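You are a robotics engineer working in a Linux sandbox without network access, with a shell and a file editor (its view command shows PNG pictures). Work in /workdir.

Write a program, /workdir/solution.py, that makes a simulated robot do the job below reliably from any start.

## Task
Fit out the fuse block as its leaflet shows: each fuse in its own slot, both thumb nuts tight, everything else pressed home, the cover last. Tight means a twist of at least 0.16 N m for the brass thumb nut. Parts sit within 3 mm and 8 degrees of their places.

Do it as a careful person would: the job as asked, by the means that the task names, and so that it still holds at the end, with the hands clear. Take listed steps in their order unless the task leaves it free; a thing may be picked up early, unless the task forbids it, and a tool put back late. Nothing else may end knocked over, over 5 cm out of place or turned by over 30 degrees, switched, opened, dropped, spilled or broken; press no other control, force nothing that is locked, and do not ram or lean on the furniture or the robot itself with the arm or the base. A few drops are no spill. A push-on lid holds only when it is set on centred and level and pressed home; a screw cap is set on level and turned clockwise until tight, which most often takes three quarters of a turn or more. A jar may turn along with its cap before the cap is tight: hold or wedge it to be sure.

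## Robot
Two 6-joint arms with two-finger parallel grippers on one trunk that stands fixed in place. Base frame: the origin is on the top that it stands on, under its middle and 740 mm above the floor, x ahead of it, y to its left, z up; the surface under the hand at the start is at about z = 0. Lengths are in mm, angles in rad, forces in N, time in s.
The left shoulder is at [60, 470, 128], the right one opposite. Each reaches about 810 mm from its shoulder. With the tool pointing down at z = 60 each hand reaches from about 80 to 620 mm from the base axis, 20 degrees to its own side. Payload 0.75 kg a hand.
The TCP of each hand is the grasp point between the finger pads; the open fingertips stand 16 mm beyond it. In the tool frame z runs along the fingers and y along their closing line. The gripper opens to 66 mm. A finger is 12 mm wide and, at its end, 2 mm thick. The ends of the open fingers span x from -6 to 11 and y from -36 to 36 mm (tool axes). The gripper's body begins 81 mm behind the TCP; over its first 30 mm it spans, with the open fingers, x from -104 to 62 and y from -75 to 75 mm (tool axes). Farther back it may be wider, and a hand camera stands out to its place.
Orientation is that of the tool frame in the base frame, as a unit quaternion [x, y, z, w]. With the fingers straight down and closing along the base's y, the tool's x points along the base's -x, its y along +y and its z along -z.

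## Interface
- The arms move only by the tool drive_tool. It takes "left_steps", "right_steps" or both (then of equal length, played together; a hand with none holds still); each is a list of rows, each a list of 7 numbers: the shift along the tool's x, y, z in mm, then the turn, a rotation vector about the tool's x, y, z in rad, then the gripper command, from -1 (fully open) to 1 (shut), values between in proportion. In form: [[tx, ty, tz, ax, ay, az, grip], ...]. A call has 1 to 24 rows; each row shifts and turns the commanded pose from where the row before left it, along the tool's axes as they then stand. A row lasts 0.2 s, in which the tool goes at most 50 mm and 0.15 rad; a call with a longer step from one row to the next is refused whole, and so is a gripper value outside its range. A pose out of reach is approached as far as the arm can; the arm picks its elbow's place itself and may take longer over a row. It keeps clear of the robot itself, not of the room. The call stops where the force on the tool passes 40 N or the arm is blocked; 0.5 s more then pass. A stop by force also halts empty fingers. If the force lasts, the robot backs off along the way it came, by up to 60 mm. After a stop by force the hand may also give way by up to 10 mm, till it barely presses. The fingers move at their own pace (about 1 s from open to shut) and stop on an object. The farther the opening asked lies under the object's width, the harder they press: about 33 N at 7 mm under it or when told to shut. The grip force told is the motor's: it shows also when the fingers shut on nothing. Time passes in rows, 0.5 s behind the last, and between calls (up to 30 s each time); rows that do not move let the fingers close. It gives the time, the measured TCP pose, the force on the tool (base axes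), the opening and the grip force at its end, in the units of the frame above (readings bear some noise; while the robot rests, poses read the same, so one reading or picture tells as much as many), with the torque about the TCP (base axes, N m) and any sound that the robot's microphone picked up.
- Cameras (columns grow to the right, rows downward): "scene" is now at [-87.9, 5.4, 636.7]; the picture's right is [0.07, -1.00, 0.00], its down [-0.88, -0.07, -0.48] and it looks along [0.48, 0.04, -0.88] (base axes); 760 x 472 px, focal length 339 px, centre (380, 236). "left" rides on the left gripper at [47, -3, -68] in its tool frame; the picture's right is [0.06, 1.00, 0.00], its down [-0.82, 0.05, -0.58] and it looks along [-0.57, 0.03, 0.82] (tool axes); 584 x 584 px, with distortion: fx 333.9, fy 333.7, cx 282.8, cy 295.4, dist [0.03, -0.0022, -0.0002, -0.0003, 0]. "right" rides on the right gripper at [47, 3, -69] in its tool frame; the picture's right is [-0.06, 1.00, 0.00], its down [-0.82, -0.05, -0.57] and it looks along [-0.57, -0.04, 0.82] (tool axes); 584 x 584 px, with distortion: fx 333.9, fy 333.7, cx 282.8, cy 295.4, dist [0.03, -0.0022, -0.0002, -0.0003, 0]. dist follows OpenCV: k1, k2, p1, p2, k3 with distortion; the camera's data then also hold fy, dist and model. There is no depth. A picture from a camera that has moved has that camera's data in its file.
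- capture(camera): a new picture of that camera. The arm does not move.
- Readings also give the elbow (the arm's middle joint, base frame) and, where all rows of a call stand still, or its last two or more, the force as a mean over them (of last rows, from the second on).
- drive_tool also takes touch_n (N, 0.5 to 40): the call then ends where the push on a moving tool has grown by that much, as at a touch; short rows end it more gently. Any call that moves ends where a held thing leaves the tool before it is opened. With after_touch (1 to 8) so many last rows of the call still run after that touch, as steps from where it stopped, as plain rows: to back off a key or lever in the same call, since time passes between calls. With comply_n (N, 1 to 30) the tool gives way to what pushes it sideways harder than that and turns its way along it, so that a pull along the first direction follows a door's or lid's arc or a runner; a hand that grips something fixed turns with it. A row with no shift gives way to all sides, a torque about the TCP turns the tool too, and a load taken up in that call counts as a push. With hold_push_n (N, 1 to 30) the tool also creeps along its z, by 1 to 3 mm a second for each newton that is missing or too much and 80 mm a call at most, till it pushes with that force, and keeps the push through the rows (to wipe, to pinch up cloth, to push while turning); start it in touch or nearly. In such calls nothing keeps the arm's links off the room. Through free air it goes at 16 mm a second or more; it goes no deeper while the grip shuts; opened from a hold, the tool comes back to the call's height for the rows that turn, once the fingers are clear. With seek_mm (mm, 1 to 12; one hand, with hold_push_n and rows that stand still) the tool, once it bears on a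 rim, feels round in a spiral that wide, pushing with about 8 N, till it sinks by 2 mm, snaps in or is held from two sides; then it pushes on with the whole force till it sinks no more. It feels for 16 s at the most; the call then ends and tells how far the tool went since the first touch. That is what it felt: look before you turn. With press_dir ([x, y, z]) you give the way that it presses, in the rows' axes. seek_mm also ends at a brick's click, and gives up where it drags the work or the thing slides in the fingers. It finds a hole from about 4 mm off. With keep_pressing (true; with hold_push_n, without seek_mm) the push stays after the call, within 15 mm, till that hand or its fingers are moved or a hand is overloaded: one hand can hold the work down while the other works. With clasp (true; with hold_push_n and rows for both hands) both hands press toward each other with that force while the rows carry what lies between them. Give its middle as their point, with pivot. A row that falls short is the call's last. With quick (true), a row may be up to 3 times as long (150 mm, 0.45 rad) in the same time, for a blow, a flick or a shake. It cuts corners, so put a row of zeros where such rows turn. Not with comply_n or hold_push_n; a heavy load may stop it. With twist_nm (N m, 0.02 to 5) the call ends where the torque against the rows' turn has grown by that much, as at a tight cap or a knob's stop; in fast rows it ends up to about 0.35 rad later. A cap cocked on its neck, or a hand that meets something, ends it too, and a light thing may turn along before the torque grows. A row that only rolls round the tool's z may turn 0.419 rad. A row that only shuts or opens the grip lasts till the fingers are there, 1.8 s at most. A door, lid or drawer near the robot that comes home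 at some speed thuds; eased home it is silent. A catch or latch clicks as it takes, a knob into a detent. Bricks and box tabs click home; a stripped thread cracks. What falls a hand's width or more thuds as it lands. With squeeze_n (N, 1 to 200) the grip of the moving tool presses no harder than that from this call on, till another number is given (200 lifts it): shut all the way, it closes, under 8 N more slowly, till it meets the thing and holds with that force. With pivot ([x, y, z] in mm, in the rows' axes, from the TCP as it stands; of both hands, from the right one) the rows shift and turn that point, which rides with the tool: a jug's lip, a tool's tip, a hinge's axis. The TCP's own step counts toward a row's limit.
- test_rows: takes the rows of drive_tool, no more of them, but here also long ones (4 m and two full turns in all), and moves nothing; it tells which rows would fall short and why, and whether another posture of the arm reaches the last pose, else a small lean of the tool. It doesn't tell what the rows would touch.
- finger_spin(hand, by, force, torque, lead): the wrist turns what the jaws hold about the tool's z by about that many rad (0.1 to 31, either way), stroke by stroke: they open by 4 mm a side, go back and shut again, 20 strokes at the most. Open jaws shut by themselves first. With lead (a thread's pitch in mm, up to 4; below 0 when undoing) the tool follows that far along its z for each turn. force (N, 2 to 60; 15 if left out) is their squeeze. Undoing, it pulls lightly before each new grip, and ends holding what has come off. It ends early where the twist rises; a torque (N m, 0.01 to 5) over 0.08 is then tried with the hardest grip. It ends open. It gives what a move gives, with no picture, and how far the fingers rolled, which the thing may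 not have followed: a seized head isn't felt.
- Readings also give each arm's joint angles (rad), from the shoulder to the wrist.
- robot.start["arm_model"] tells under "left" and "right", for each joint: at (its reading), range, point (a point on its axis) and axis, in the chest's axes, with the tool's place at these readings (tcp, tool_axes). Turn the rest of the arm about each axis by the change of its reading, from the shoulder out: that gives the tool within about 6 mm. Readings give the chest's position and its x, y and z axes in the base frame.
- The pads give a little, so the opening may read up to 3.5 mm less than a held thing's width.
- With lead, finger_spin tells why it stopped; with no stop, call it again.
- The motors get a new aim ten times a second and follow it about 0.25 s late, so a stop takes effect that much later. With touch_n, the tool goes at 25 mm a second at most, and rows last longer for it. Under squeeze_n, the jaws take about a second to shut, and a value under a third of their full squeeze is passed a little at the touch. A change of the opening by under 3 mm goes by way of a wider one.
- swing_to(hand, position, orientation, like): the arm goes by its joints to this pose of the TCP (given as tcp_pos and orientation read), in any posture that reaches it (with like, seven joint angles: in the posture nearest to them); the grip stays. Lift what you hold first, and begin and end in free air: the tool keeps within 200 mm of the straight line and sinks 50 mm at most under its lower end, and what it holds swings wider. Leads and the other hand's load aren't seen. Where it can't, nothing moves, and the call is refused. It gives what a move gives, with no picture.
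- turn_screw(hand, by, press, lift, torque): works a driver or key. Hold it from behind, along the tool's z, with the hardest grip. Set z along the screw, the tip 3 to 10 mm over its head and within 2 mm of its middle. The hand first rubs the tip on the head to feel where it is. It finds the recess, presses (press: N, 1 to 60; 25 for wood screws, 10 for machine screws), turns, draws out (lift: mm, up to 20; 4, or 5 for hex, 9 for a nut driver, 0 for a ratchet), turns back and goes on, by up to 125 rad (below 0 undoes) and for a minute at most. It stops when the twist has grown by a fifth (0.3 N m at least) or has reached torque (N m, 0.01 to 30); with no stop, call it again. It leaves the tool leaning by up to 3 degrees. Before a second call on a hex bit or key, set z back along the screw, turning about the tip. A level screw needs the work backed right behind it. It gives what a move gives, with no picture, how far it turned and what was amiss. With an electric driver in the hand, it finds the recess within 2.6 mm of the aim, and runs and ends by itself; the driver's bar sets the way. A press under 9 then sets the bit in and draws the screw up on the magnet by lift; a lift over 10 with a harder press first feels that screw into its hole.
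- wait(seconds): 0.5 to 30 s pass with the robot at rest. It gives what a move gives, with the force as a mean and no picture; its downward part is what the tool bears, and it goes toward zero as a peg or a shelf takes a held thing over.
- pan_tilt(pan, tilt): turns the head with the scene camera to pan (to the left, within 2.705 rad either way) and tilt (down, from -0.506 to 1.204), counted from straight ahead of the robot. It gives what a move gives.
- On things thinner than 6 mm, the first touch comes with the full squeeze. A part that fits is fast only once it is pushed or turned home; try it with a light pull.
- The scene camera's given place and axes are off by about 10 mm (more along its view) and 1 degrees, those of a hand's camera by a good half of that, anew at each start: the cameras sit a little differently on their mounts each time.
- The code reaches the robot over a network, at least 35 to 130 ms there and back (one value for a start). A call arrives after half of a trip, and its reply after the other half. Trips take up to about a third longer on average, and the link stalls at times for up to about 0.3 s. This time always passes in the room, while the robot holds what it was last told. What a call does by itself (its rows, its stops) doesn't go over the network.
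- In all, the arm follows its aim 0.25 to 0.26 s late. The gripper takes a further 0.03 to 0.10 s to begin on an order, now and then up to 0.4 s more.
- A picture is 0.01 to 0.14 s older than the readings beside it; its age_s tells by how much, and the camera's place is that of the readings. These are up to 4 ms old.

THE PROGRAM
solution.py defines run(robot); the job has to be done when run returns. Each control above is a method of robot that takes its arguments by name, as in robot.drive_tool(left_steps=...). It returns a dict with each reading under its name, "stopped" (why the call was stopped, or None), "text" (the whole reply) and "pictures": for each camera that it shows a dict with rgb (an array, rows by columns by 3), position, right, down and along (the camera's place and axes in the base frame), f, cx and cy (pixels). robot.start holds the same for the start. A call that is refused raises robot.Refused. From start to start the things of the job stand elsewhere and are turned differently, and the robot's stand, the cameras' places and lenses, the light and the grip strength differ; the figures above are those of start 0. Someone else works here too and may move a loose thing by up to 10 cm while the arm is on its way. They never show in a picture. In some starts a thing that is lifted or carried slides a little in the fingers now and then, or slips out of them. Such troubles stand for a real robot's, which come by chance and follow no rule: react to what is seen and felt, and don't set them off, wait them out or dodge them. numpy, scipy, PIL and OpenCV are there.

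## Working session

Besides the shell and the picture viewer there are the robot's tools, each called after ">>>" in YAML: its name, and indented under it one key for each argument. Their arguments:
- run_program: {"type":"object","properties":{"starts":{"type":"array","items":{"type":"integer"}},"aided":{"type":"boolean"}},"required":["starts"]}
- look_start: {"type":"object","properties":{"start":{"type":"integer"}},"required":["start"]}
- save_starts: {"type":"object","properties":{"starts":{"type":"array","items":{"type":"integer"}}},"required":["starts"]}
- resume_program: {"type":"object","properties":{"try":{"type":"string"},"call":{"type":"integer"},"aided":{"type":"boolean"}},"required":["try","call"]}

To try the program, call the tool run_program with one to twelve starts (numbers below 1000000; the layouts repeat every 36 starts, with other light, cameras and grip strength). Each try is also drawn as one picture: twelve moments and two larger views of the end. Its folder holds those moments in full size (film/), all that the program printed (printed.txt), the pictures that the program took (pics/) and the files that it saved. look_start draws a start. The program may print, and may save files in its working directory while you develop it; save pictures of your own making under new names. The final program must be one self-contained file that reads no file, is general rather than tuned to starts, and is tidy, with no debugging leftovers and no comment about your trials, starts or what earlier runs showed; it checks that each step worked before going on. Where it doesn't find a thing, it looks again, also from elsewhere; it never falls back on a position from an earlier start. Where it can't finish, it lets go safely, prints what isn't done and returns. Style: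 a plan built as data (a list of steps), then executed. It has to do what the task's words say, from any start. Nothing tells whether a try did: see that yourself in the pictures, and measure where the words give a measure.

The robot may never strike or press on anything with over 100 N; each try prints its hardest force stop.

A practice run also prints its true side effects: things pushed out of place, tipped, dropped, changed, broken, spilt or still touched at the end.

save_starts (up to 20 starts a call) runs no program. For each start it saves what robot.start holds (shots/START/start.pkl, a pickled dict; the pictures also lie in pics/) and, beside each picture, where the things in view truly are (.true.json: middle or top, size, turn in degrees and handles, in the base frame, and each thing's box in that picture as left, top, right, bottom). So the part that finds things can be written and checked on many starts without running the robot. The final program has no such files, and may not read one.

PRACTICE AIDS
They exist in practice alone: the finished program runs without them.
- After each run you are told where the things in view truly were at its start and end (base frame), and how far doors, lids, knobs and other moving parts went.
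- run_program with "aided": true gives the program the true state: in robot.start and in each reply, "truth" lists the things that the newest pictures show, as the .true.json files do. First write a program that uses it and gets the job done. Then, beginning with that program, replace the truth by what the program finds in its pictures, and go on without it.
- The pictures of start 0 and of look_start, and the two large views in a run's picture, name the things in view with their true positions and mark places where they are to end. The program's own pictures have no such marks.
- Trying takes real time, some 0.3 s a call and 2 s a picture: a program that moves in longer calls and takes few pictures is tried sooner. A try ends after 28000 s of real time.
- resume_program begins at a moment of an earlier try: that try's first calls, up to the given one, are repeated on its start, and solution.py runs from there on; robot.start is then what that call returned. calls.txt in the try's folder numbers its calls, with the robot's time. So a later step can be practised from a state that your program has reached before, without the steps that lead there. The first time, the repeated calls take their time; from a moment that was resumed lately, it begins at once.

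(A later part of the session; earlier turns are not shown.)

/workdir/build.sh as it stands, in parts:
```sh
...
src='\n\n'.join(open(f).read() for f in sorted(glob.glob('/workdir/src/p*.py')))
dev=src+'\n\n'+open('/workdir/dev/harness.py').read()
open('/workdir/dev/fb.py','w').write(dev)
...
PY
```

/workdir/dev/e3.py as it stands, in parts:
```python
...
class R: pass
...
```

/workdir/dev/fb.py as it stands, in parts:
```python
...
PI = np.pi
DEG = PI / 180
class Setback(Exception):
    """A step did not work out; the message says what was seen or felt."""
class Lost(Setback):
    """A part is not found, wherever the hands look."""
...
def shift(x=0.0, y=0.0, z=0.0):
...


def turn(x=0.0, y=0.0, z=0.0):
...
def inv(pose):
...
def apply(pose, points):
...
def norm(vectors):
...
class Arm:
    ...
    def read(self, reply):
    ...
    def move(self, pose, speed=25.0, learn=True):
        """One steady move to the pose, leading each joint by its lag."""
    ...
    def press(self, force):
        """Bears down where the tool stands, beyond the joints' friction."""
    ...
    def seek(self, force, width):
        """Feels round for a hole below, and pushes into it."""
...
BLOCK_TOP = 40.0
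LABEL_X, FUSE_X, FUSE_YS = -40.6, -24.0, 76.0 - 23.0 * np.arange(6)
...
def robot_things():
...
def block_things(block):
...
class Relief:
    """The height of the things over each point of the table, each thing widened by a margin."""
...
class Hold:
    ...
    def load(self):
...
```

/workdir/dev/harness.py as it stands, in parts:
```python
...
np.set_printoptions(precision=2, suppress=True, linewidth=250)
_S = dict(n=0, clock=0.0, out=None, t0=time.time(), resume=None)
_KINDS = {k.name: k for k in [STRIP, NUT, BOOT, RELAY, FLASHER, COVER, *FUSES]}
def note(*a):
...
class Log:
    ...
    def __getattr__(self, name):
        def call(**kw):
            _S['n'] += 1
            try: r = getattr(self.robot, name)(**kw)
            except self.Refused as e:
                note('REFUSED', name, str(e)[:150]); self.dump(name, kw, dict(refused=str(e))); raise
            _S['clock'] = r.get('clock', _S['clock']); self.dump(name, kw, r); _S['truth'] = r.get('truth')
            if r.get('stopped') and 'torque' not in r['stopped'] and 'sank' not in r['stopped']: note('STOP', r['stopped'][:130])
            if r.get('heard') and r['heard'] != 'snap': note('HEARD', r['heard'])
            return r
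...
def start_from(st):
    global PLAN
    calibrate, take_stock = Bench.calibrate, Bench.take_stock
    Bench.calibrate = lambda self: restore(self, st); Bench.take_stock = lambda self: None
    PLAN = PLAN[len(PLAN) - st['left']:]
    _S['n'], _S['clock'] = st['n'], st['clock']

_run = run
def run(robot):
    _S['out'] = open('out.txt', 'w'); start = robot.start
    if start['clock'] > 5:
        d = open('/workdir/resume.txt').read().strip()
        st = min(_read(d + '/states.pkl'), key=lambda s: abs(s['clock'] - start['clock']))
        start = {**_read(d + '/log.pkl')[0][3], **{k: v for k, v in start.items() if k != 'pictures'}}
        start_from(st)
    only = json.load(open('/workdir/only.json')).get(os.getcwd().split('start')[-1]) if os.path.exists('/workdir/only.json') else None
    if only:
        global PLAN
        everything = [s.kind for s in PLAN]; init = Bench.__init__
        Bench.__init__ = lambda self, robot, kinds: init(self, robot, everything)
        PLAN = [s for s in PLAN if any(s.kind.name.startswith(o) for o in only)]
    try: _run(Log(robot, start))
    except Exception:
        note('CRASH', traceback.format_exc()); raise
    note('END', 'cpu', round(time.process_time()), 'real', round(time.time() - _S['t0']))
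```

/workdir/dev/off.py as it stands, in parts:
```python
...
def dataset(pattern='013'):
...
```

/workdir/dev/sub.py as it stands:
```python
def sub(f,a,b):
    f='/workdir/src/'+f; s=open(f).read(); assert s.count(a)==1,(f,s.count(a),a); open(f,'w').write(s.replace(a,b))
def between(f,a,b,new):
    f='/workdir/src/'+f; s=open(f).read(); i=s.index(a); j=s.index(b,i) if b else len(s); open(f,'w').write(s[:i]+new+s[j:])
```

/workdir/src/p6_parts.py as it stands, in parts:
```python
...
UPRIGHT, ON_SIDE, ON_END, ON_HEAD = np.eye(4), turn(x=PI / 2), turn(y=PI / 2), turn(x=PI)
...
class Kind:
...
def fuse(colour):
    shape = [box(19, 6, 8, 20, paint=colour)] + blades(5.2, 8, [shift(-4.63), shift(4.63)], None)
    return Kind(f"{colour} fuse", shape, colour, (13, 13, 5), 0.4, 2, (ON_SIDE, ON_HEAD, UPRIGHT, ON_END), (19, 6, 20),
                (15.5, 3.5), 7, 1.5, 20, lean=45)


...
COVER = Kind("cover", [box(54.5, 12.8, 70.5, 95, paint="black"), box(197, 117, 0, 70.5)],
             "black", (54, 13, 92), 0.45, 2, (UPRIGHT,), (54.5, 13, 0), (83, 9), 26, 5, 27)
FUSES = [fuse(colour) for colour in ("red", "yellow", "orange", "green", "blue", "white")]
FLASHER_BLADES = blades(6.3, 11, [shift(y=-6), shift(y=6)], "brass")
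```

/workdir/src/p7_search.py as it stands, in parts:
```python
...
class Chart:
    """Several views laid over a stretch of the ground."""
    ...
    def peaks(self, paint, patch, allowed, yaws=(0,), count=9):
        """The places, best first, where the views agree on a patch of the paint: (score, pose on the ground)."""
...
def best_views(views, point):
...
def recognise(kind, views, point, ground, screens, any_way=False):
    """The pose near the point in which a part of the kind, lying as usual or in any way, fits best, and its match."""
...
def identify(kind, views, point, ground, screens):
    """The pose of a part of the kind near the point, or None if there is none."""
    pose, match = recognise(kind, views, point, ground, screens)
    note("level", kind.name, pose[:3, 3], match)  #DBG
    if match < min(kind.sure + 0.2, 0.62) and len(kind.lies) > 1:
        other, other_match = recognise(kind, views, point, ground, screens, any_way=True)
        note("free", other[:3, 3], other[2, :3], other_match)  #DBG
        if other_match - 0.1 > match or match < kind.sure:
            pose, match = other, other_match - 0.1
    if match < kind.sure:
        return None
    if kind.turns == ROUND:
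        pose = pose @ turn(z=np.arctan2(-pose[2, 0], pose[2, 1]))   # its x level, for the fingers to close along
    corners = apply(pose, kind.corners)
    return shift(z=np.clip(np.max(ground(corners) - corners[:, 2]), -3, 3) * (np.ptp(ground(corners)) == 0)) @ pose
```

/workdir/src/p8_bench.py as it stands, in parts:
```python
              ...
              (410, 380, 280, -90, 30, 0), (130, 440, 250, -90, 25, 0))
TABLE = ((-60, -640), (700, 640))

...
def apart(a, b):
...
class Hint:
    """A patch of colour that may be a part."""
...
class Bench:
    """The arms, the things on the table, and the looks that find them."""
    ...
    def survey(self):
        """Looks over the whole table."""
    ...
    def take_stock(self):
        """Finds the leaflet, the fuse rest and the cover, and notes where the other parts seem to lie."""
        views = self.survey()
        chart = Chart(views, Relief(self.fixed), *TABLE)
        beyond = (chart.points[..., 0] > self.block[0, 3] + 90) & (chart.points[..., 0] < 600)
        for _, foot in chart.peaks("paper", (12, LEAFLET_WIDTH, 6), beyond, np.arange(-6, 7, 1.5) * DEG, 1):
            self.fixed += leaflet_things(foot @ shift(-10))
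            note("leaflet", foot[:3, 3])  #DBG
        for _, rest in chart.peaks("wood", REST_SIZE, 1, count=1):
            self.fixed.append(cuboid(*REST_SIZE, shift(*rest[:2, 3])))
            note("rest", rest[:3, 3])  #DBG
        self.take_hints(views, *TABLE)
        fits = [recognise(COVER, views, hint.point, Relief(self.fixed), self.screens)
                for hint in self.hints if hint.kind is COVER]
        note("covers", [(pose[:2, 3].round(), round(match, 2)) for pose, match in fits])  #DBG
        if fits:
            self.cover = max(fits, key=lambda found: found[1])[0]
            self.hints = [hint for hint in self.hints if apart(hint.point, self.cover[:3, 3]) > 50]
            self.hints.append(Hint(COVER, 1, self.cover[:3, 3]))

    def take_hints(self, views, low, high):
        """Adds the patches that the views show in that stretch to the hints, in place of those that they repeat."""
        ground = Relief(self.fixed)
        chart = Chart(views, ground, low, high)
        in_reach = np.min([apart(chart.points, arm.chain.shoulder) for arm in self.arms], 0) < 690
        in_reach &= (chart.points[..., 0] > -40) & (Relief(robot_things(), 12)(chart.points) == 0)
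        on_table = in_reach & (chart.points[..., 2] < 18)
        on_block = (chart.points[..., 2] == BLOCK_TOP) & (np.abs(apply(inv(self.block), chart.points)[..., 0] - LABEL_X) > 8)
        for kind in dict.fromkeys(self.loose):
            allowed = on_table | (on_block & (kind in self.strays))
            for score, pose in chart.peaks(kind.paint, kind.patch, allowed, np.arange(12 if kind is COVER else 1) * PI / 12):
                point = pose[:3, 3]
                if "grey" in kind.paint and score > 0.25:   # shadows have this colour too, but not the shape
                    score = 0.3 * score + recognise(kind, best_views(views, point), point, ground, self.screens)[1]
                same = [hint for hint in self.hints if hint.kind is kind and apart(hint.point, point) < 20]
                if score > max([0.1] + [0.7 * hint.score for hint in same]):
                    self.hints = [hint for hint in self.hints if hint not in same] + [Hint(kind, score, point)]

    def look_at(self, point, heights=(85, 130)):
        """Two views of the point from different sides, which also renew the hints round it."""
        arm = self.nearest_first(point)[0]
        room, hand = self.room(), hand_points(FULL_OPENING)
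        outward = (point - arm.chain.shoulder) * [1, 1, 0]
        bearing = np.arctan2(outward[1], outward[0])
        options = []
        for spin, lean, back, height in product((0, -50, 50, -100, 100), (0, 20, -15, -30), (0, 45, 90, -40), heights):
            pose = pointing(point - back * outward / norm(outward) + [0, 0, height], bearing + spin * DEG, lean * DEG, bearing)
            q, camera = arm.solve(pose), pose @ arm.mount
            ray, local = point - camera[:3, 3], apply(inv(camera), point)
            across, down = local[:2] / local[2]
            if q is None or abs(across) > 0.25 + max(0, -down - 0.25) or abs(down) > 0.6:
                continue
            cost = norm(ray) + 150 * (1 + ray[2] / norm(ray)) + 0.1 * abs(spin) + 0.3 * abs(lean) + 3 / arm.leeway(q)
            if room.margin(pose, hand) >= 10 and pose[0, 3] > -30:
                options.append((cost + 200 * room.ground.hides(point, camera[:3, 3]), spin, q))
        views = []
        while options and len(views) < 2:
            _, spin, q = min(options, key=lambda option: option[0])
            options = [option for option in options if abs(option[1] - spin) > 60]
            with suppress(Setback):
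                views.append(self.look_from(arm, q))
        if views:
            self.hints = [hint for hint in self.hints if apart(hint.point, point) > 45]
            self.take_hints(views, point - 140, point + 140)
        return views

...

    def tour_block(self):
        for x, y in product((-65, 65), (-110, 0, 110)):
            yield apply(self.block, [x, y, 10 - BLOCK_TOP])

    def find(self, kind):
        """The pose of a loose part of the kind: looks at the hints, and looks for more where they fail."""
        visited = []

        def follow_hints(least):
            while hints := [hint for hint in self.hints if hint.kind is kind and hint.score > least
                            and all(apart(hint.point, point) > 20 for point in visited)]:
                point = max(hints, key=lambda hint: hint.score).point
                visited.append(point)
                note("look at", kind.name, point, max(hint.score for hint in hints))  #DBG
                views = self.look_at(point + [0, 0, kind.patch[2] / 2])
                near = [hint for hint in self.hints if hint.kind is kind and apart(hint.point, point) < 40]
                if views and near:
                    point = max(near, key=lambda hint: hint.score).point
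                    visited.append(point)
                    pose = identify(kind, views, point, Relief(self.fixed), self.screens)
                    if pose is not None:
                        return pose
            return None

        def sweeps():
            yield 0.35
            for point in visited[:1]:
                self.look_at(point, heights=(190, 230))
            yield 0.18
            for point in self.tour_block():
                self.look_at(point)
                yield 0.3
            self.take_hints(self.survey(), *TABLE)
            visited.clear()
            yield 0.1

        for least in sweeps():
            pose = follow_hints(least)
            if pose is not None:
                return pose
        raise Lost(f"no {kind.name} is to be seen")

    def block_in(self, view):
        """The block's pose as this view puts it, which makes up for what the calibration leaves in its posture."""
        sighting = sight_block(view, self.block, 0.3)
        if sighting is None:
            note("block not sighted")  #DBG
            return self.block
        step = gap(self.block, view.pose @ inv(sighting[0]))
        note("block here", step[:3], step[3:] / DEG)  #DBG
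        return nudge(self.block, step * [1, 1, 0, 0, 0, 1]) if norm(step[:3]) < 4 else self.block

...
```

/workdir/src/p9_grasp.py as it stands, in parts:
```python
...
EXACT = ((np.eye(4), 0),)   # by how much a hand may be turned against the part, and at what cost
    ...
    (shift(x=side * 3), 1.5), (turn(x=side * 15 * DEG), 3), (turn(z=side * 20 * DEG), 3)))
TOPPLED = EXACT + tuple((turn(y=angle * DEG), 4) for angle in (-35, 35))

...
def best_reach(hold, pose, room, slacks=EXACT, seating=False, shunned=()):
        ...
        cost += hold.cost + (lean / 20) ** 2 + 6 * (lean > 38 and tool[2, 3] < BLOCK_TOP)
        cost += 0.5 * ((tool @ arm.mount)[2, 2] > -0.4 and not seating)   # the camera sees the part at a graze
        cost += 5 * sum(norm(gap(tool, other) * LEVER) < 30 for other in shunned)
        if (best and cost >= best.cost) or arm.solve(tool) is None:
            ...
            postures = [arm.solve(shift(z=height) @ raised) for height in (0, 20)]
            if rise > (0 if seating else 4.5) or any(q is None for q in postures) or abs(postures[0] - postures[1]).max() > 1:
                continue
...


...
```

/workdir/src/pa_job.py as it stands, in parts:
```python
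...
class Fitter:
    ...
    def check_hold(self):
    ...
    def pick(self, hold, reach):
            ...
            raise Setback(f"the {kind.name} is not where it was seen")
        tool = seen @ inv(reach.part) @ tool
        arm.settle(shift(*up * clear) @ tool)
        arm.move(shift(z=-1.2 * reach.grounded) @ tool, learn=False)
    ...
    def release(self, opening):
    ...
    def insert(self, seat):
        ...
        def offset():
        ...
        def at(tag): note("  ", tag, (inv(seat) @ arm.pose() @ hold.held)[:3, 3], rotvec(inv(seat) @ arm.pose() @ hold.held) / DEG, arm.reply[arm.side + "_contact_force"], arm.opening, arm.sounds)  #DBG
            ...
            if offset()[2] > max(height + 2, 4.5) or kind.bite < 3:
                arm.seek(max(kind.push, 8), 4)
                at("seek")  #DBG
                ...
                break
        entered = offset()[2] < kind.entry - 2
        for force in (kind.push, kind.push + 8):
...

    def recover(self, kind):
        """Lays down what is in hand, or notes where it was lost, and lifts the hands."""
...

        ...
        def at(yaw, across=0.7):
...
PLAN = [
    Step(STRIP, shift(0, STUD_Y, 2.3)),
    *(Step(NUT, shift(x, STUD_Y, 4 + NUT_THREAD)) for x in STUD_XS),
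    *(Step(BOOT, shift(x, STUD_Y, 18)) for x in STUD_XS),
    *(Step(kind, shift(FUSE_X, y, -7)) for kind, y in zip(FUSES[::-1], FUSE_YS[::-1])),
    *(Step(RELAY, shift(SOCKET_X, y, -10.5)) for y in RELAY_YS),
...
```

View /workdir/view/a.png

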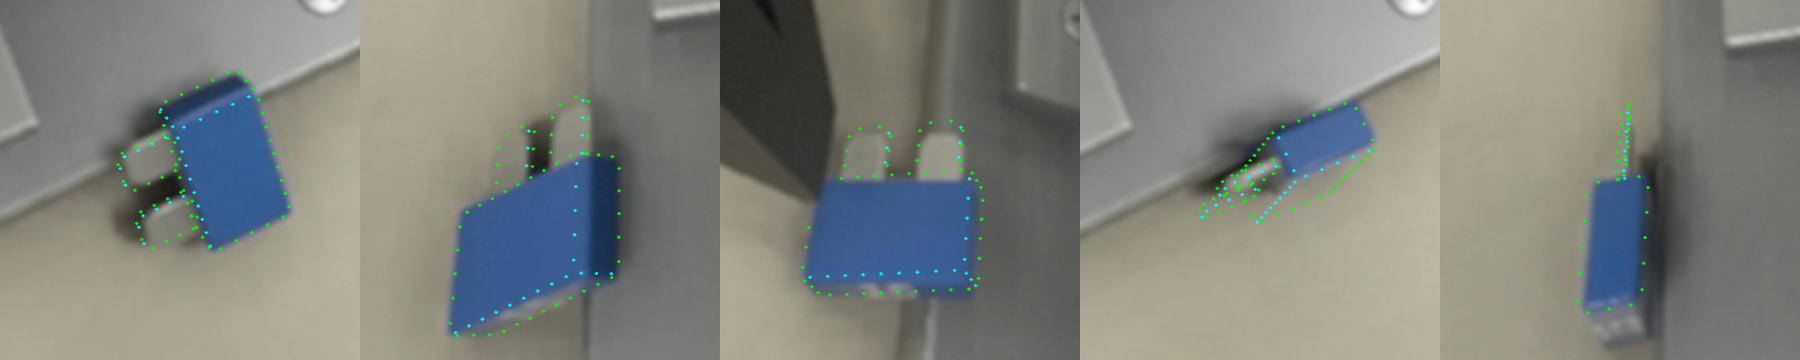

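```bash
cd /workdir/dev; cat > ed1.py <<'E'
from sub import *
# search
sub('p8_bench.py','TABLE = ((-60, -640), (700, 640))','TABLE = np.array([[-40, -580], [650, 580]])')
sub('p8_bench.py','chart = Chart(views, Relief(self.fixed), *TABLE)','chart = Chart(views, Relief(self.fixed), *TABLE)')
between('p8_bench.py','    def take_hints(self, views, low, high):','    def look_at(self','''    def take_hints(self, views, stretch=TABLE, close=False):
        """Adds the patches that the views show in that stretch to the hints, in place of those that they repeat."""
        ground = Relief(self.fixed)
        chart = Chart(views, ground, *np.clip(stretch, *TABLE))
        heights, local = chart.points[..., 2], np.abs(apply(shift(-LABEL_X) @ inv(self.block), chart.points))
        in_reach = np.min([apart(chart.points, arm.chain.shoulder) for arm in self.arms], 0) < 690
        on_table = in_reach & (heights < 18) & (Relief(robot_things(), 12)(chart.points) == 0)
        on_block = (heights == BLOCK_TOP) & (local[..., 0] > 8)
        for kind in dict.fromkeys(self.loose):
            allowed = on_table | (on_block & (kind in self.strays))
            found = chart.peaks(kind.paint, kind.patch, allowed, np.arange(12 if kind is COVER else 1) * PI / 12)
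            if close and kind in FUSES:
                found += chart.peaks(kind.paint, STANDING_FUSE, on_table & (heights > 0), np.arange(6) * PI / 6, 2)
            for score, pose in found:
                point = pose[:3, 3]
                if "grey" in kind.paint and score > 0.25:   # shadows have this colour too, but not the shape
                    score = 0.3 * score + recognise(kind, best_views(views, point), point, ground, self.screens)[1]
                same = [hint for hint in self.hints if hint.kind is kind and apart(hint.point, point) < 20]
                if score > max([0.1] + [0.7 * hint.score for hint in same]):
                    self.hints = [hint for hint in self.hints if hint not in same] + [Hint(kind, score, point)]

''')
sub('p8_bench.py','self.take_hints(views, *TABLE)\n        fits','self.take_hints(views)\n        fits')
sub('p8_bench.py','self.take_hints(views, point - 140, point + 140)','self.take_hints(views, point[:2] + [[-140], [140]], close=True)')
between('p8_bench.py','    def tour_block(self):','    def block_in(self','''    def find(self, kind):
        """The pose of a loose part of the kind: looks at the hints, and looks for more where they fail."""
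        visited = []

        def rounds():
            """For each round, the least score of a hint that is looked at, and how many are at most."""
            yield 0.4, 3
            for point in visited[:1]:
                self.look_at(point, heights=(190, 230))
            yield 0.4, 2
            for x, y in product((-65, 65), (-110, 0, 110)):
                self.look_at(apply(self.block, [x, y, 10 - BLOCK_TOP]))
            yield 0.2, 6
            self.take_hints(self.survey())
            visited.clear()
            yield 0.1, 10

        for least, count in rounds():
            for _ in range(count):
                hints = [hint for hint in self.hints if hint.kind is kind and hint.score > least
                         and all(apart(hint.point, point) > 20 for point in visited)]
                if not hints:
                    break
                point = max(hints, key=lambda hint: hint.score).point
                visited.append(point)
                note("look at", kind.name, point, max(hint.score for hint in hints))  #DBG
                views = self.look_at(point + [0, 0, kind.patch[2] / 2])
                near = [hint for hint in self.hints if hint.kind is kind and apart(hint.point, point) < 40]
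                if views and near:
                    point = max(near, key=lambda hint: hint.score).point
                    visited.append(point)
                    pose = identify(kind, views, point, Relief(self.fixed), self.screens)
                    if pose is not None:
                        return pose
        raise Lost(f"no {kind.name} is to be seen")

''')
sub('p6_parts.py','''    return Kind(f"{colour} fuse", shape, colour, (13, 13, 5), 0.4, 2, (ON_SIDE, ON_HEAD, UPRIGHT, ON_END), (19, 6, 20),
                (15.5, 3.5), 7, 1.5, 20, lean=45)''','''    return Kind(f"{colour} fuse", shape, colour, (13, 13, 5), 0.4 if colour == "white" else 0.33, 2,
                (ON_SIDE, ON_HEAD, UPRIGHT, ON_END), (19, 6, 20), (15.5, 3.5), 7, 1.5, 20, lean=45)''')
sub('p6_parts.py','FLASHER_BLADES =','STANDING_FUSE = (19, 6, 18)   # its patch of colour\nFLASHER_BLADES =')
between('p7_search.py','    if match < min(kind.sure + 0.2, 0.62)','    if match < kind.sure:\n        return None','''    if match < 0.6 and len(kind.lies) > 1:
        other, other_match = recognise(kind, views, point, ground, screens, any_way=True)
        note("free", other[:3, 3], other[2, :3], other_match)  #DBG
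        if other_match > match + (0.1 if match > 0.45 else 0.05):
            pose, match = other, max(match, other_match - 0.1)
''')
# planner
sub('p9_grasp.py','TOPPLED = EXACT + tuple((turn(y=angle * DEG), 4) for angle in (-35, 35))','TOPPLED = EXACT + tuple((turn(y=angle * DEG), 2.5) for angle in (-35, 35))')
sub('p9_grasp.py','''        cost += 0.5 * ((tool @ arm.mount)[2, 2] > -0.4 and not seating)   # the camera sees the part at a graze
''','''        if not seating:   # better if the fingers close level, and if the camera sees the part from above
            cost += 6 * abs(tool[2, 1]) + 0.5 * ((tool @ arm.mount)[2, 2] > -0.4)
''')
sub('p9_grasp.py','if rise > (0 if seating else 4.5)','if rise > (1.5 if seating else 4.5)')
# pick, insert
sub('pa_job.py','''        tool = seen @ inv(reach.part) @ tool
''','''        seen = seen if match > kind.sure else reach.part
        tool = seen @ inv(reach.part) @ tool
''')
sub('pa_job.py','arm.seek(max(kind.push, 8), 4)','arm.seek(max(kind.push / 2, 8), 4)')
between('pa_job.py','        entered = offset()[2] < kind.entry - 2','    def recover(self','''        sunk = offset()[2] < kind.entry - 2
        for force in (kind.push, kind.push + 8):
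            if sunk and norm(offset()[:2]) < 5 and not (arm.snapped if kind.push else offset()[2] < 2):
                arm.press(force)
                at("press")  #DBG
        self.check_hold()
        if arm.snapped if kind.push else offset()[2] < 2.5 and norm(offset()[:2]) < 6:
            self.release(reach.opening)
            if kind.push and not arm.snapped:
                raise Setback(f"the {kind.name} has popped out again")
            return True
        if not sunk and offset()[2] < kind.entry + 8:   # it stands on the rim, which tells how far it sticks out
            hold.held = inv(arm.pose()) @ shift(z=kind.entry - offset()[2]) @ arm.pose() @ hold.held
        arm.move(shift(z=kind.entry + 15 - offset()[2]) @ arm.pose(), learn=False)
        if sunk and kind in FUSES:
            raise Setback(f"the {kind.name} has given way in the fingers")
        return False

''')
s=open('harness.py').read()
s=s.replace("            _S['n'] += 1\n","            _S['n'] += 1\n            if _S['clock'] > _S['limit']: raise TimeoutError('sim clock limit')\n")
s=s.replace("resume=None)","resume=None, limit=3200)")
s=s.replace("""        global PLAN
        everything""","""        global PLAN, identify
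        _S['limit'] = 500 + 200 * sum(any(s.kind.name.startswith(o) for o in only) for s in PLAN); real_identify = identify
        def identify(kind, views, point, ground, screens):
            if kind in FUSES and any(('boot' in t['name'] or 'nut' in t['name']) and apart(np.array(t['centre']), point) < 14 for t in _S.get('truth') or []): return None
            return real_identify(kind, views, point, ground, screens)
        everything""")
s=s.replace("""    try: _run(Log(robot, start))
""","""    try: _run(Log(robot, start))
    except TimeoutError: note('TIMEOUT'); print('TIMEOUT')
""")
open('harness.py','w').write(s)
E
python3 ed1.py && cd .. && ./build.sh dev && cd dev && cat > g5.py <<'E'
from d1 import *
from e3 import R
for s,V,B,arms,idx,T in dataset():
    B=shift(z=-2)@B
    b=Bench.__new__(Bench); b.arms=list(arms.values()); b.calibration=R(); b.calibration.block=B; b.fixed=robot_things()+block_things(B); b.strays=set(); b.loose=list(FUSES)
    groups={}
    for c,k,t in idx:
        if k=='close' and t['name'].endswith(' fuse'): groups.setdefault(t['name'],(t,[]))[1].append(V[c])
    for n,(t,vs) in groups.items():
        c=np.array(t['centre']); pb=np.abs(apply(inv(B),c))
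        if pb[0]>100 or pb[1]>160: continue
        b.hints=[]; b.take_hints(vs,c[:2]+[[-140],[140]],close=True)
        print(s,n,c,len(vs),'|',*[f"{h.kind.name[:3]}{h.score:.2f}"+('*' if h.kind.name==n and apart(h.point,c)<15 else '') for h in sorted(b.hints,key=lambda h:-h.score) if h.kind.name in(n,'white fuse')][:9],flush=True)
E
python3 g5.py
```

```text
0 blue fuse [213. 140.   8.] 2 | blu0.81* whi0.34 whi0.25 whi0.23 whi0.18 whi0.17 whi0.17 whi0.15 whi0.10
0 yellow fuse [333. 156.   3.] 2 | yel0.86* whi0.27 whi0.26 whi0.23 whi0.23 whi0.19 whi0.18
13 white fuse [233. -73.  18.] 2 | whi0.52* whi0.32 whi0.14
14 yellow fuse [207. 138.  10.] 2 | whi0.44 yel0.41* whi0.29 yel0.12
17 blue fuse [323. -64.   6.] 2 | blu0.79* whi0.73 whi0.33 whi0.24 whi0.19 whi0.16 whi0.13
21 green fuse [165. 194.   7.] 2 | gre0.83* whi0.81 whi0.47 whi0.27 whi0.15 whi0.12 gre0.12
21 red fuse [209. 239.   8.] 2 | red0.83* whi0.81 whi0.23 whi0.21 red0.15 whi0.14
24 red fuse [168.  -9.   7.] 2 | red0.83* whi0.49 whi0.32 whi0.20 red0.16 whi0.16 whi0.14 whi0.14 whi0.10
30 white fuse [234. -23.  18.] 2 | whi0.80* whi0.41 whi0.33 whi0.22 whi0.17 whi0.15 whi0.14 whi0.11
34 yellow fuse [170.  91.   9.] 2 | yel0.76* whi0.55 whi0.26 whi0.21 whi0.18 whi0.15 whi0.14 whi0.13 whi0.13
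7 orange fuse [207.  21.  11.] 2 | ora0.77* whi0.38 whi0.24 whi0.21 whi0.17 whi0.17 whi0.16 whi0.13
7 yellow fuse [339.  11.  10.] 2 | yel0.45* whi0.23 whi0.20 whi0.19 whi0.17 whi0.15
```

```bash
cd /workdir/dev; python3 - <<'E'
from sub import *
sub('p8_bench.py','''                found += chart.peaks(kind.paint, STANDING_FUSE, on_table & (heights > 0), np.arange(6) * PI / 6, 2)
''','''                standing = chart.peaks(kind.paint, STANDING_FUSE, on_table & (heights > 0), np.arange(6) * PI / 6, 2)
                found += [(0.75 * score, pose) for score, pose in standing]
''')
s=open('harness.py').read()
s=s.replace("""json.load(open('/workdir/only.json')).get(os.getcwd().split('start')[-1]) if os.path.exists('/workdir/only.json') else None""","""(lambda d: d.get(os.getcwd().split('start')[-1], d.get('*')))(json.load(open('/workdir/only.json'))) if os.path.exists('/workdir/only.json') else None""")
open('harness.py','w').write(s)
E
cd ..; echo '{"*":["white","blue","green","orange","yellow","red"]}' > only.json; ./build.sh dev
```

```text
(no output)
```

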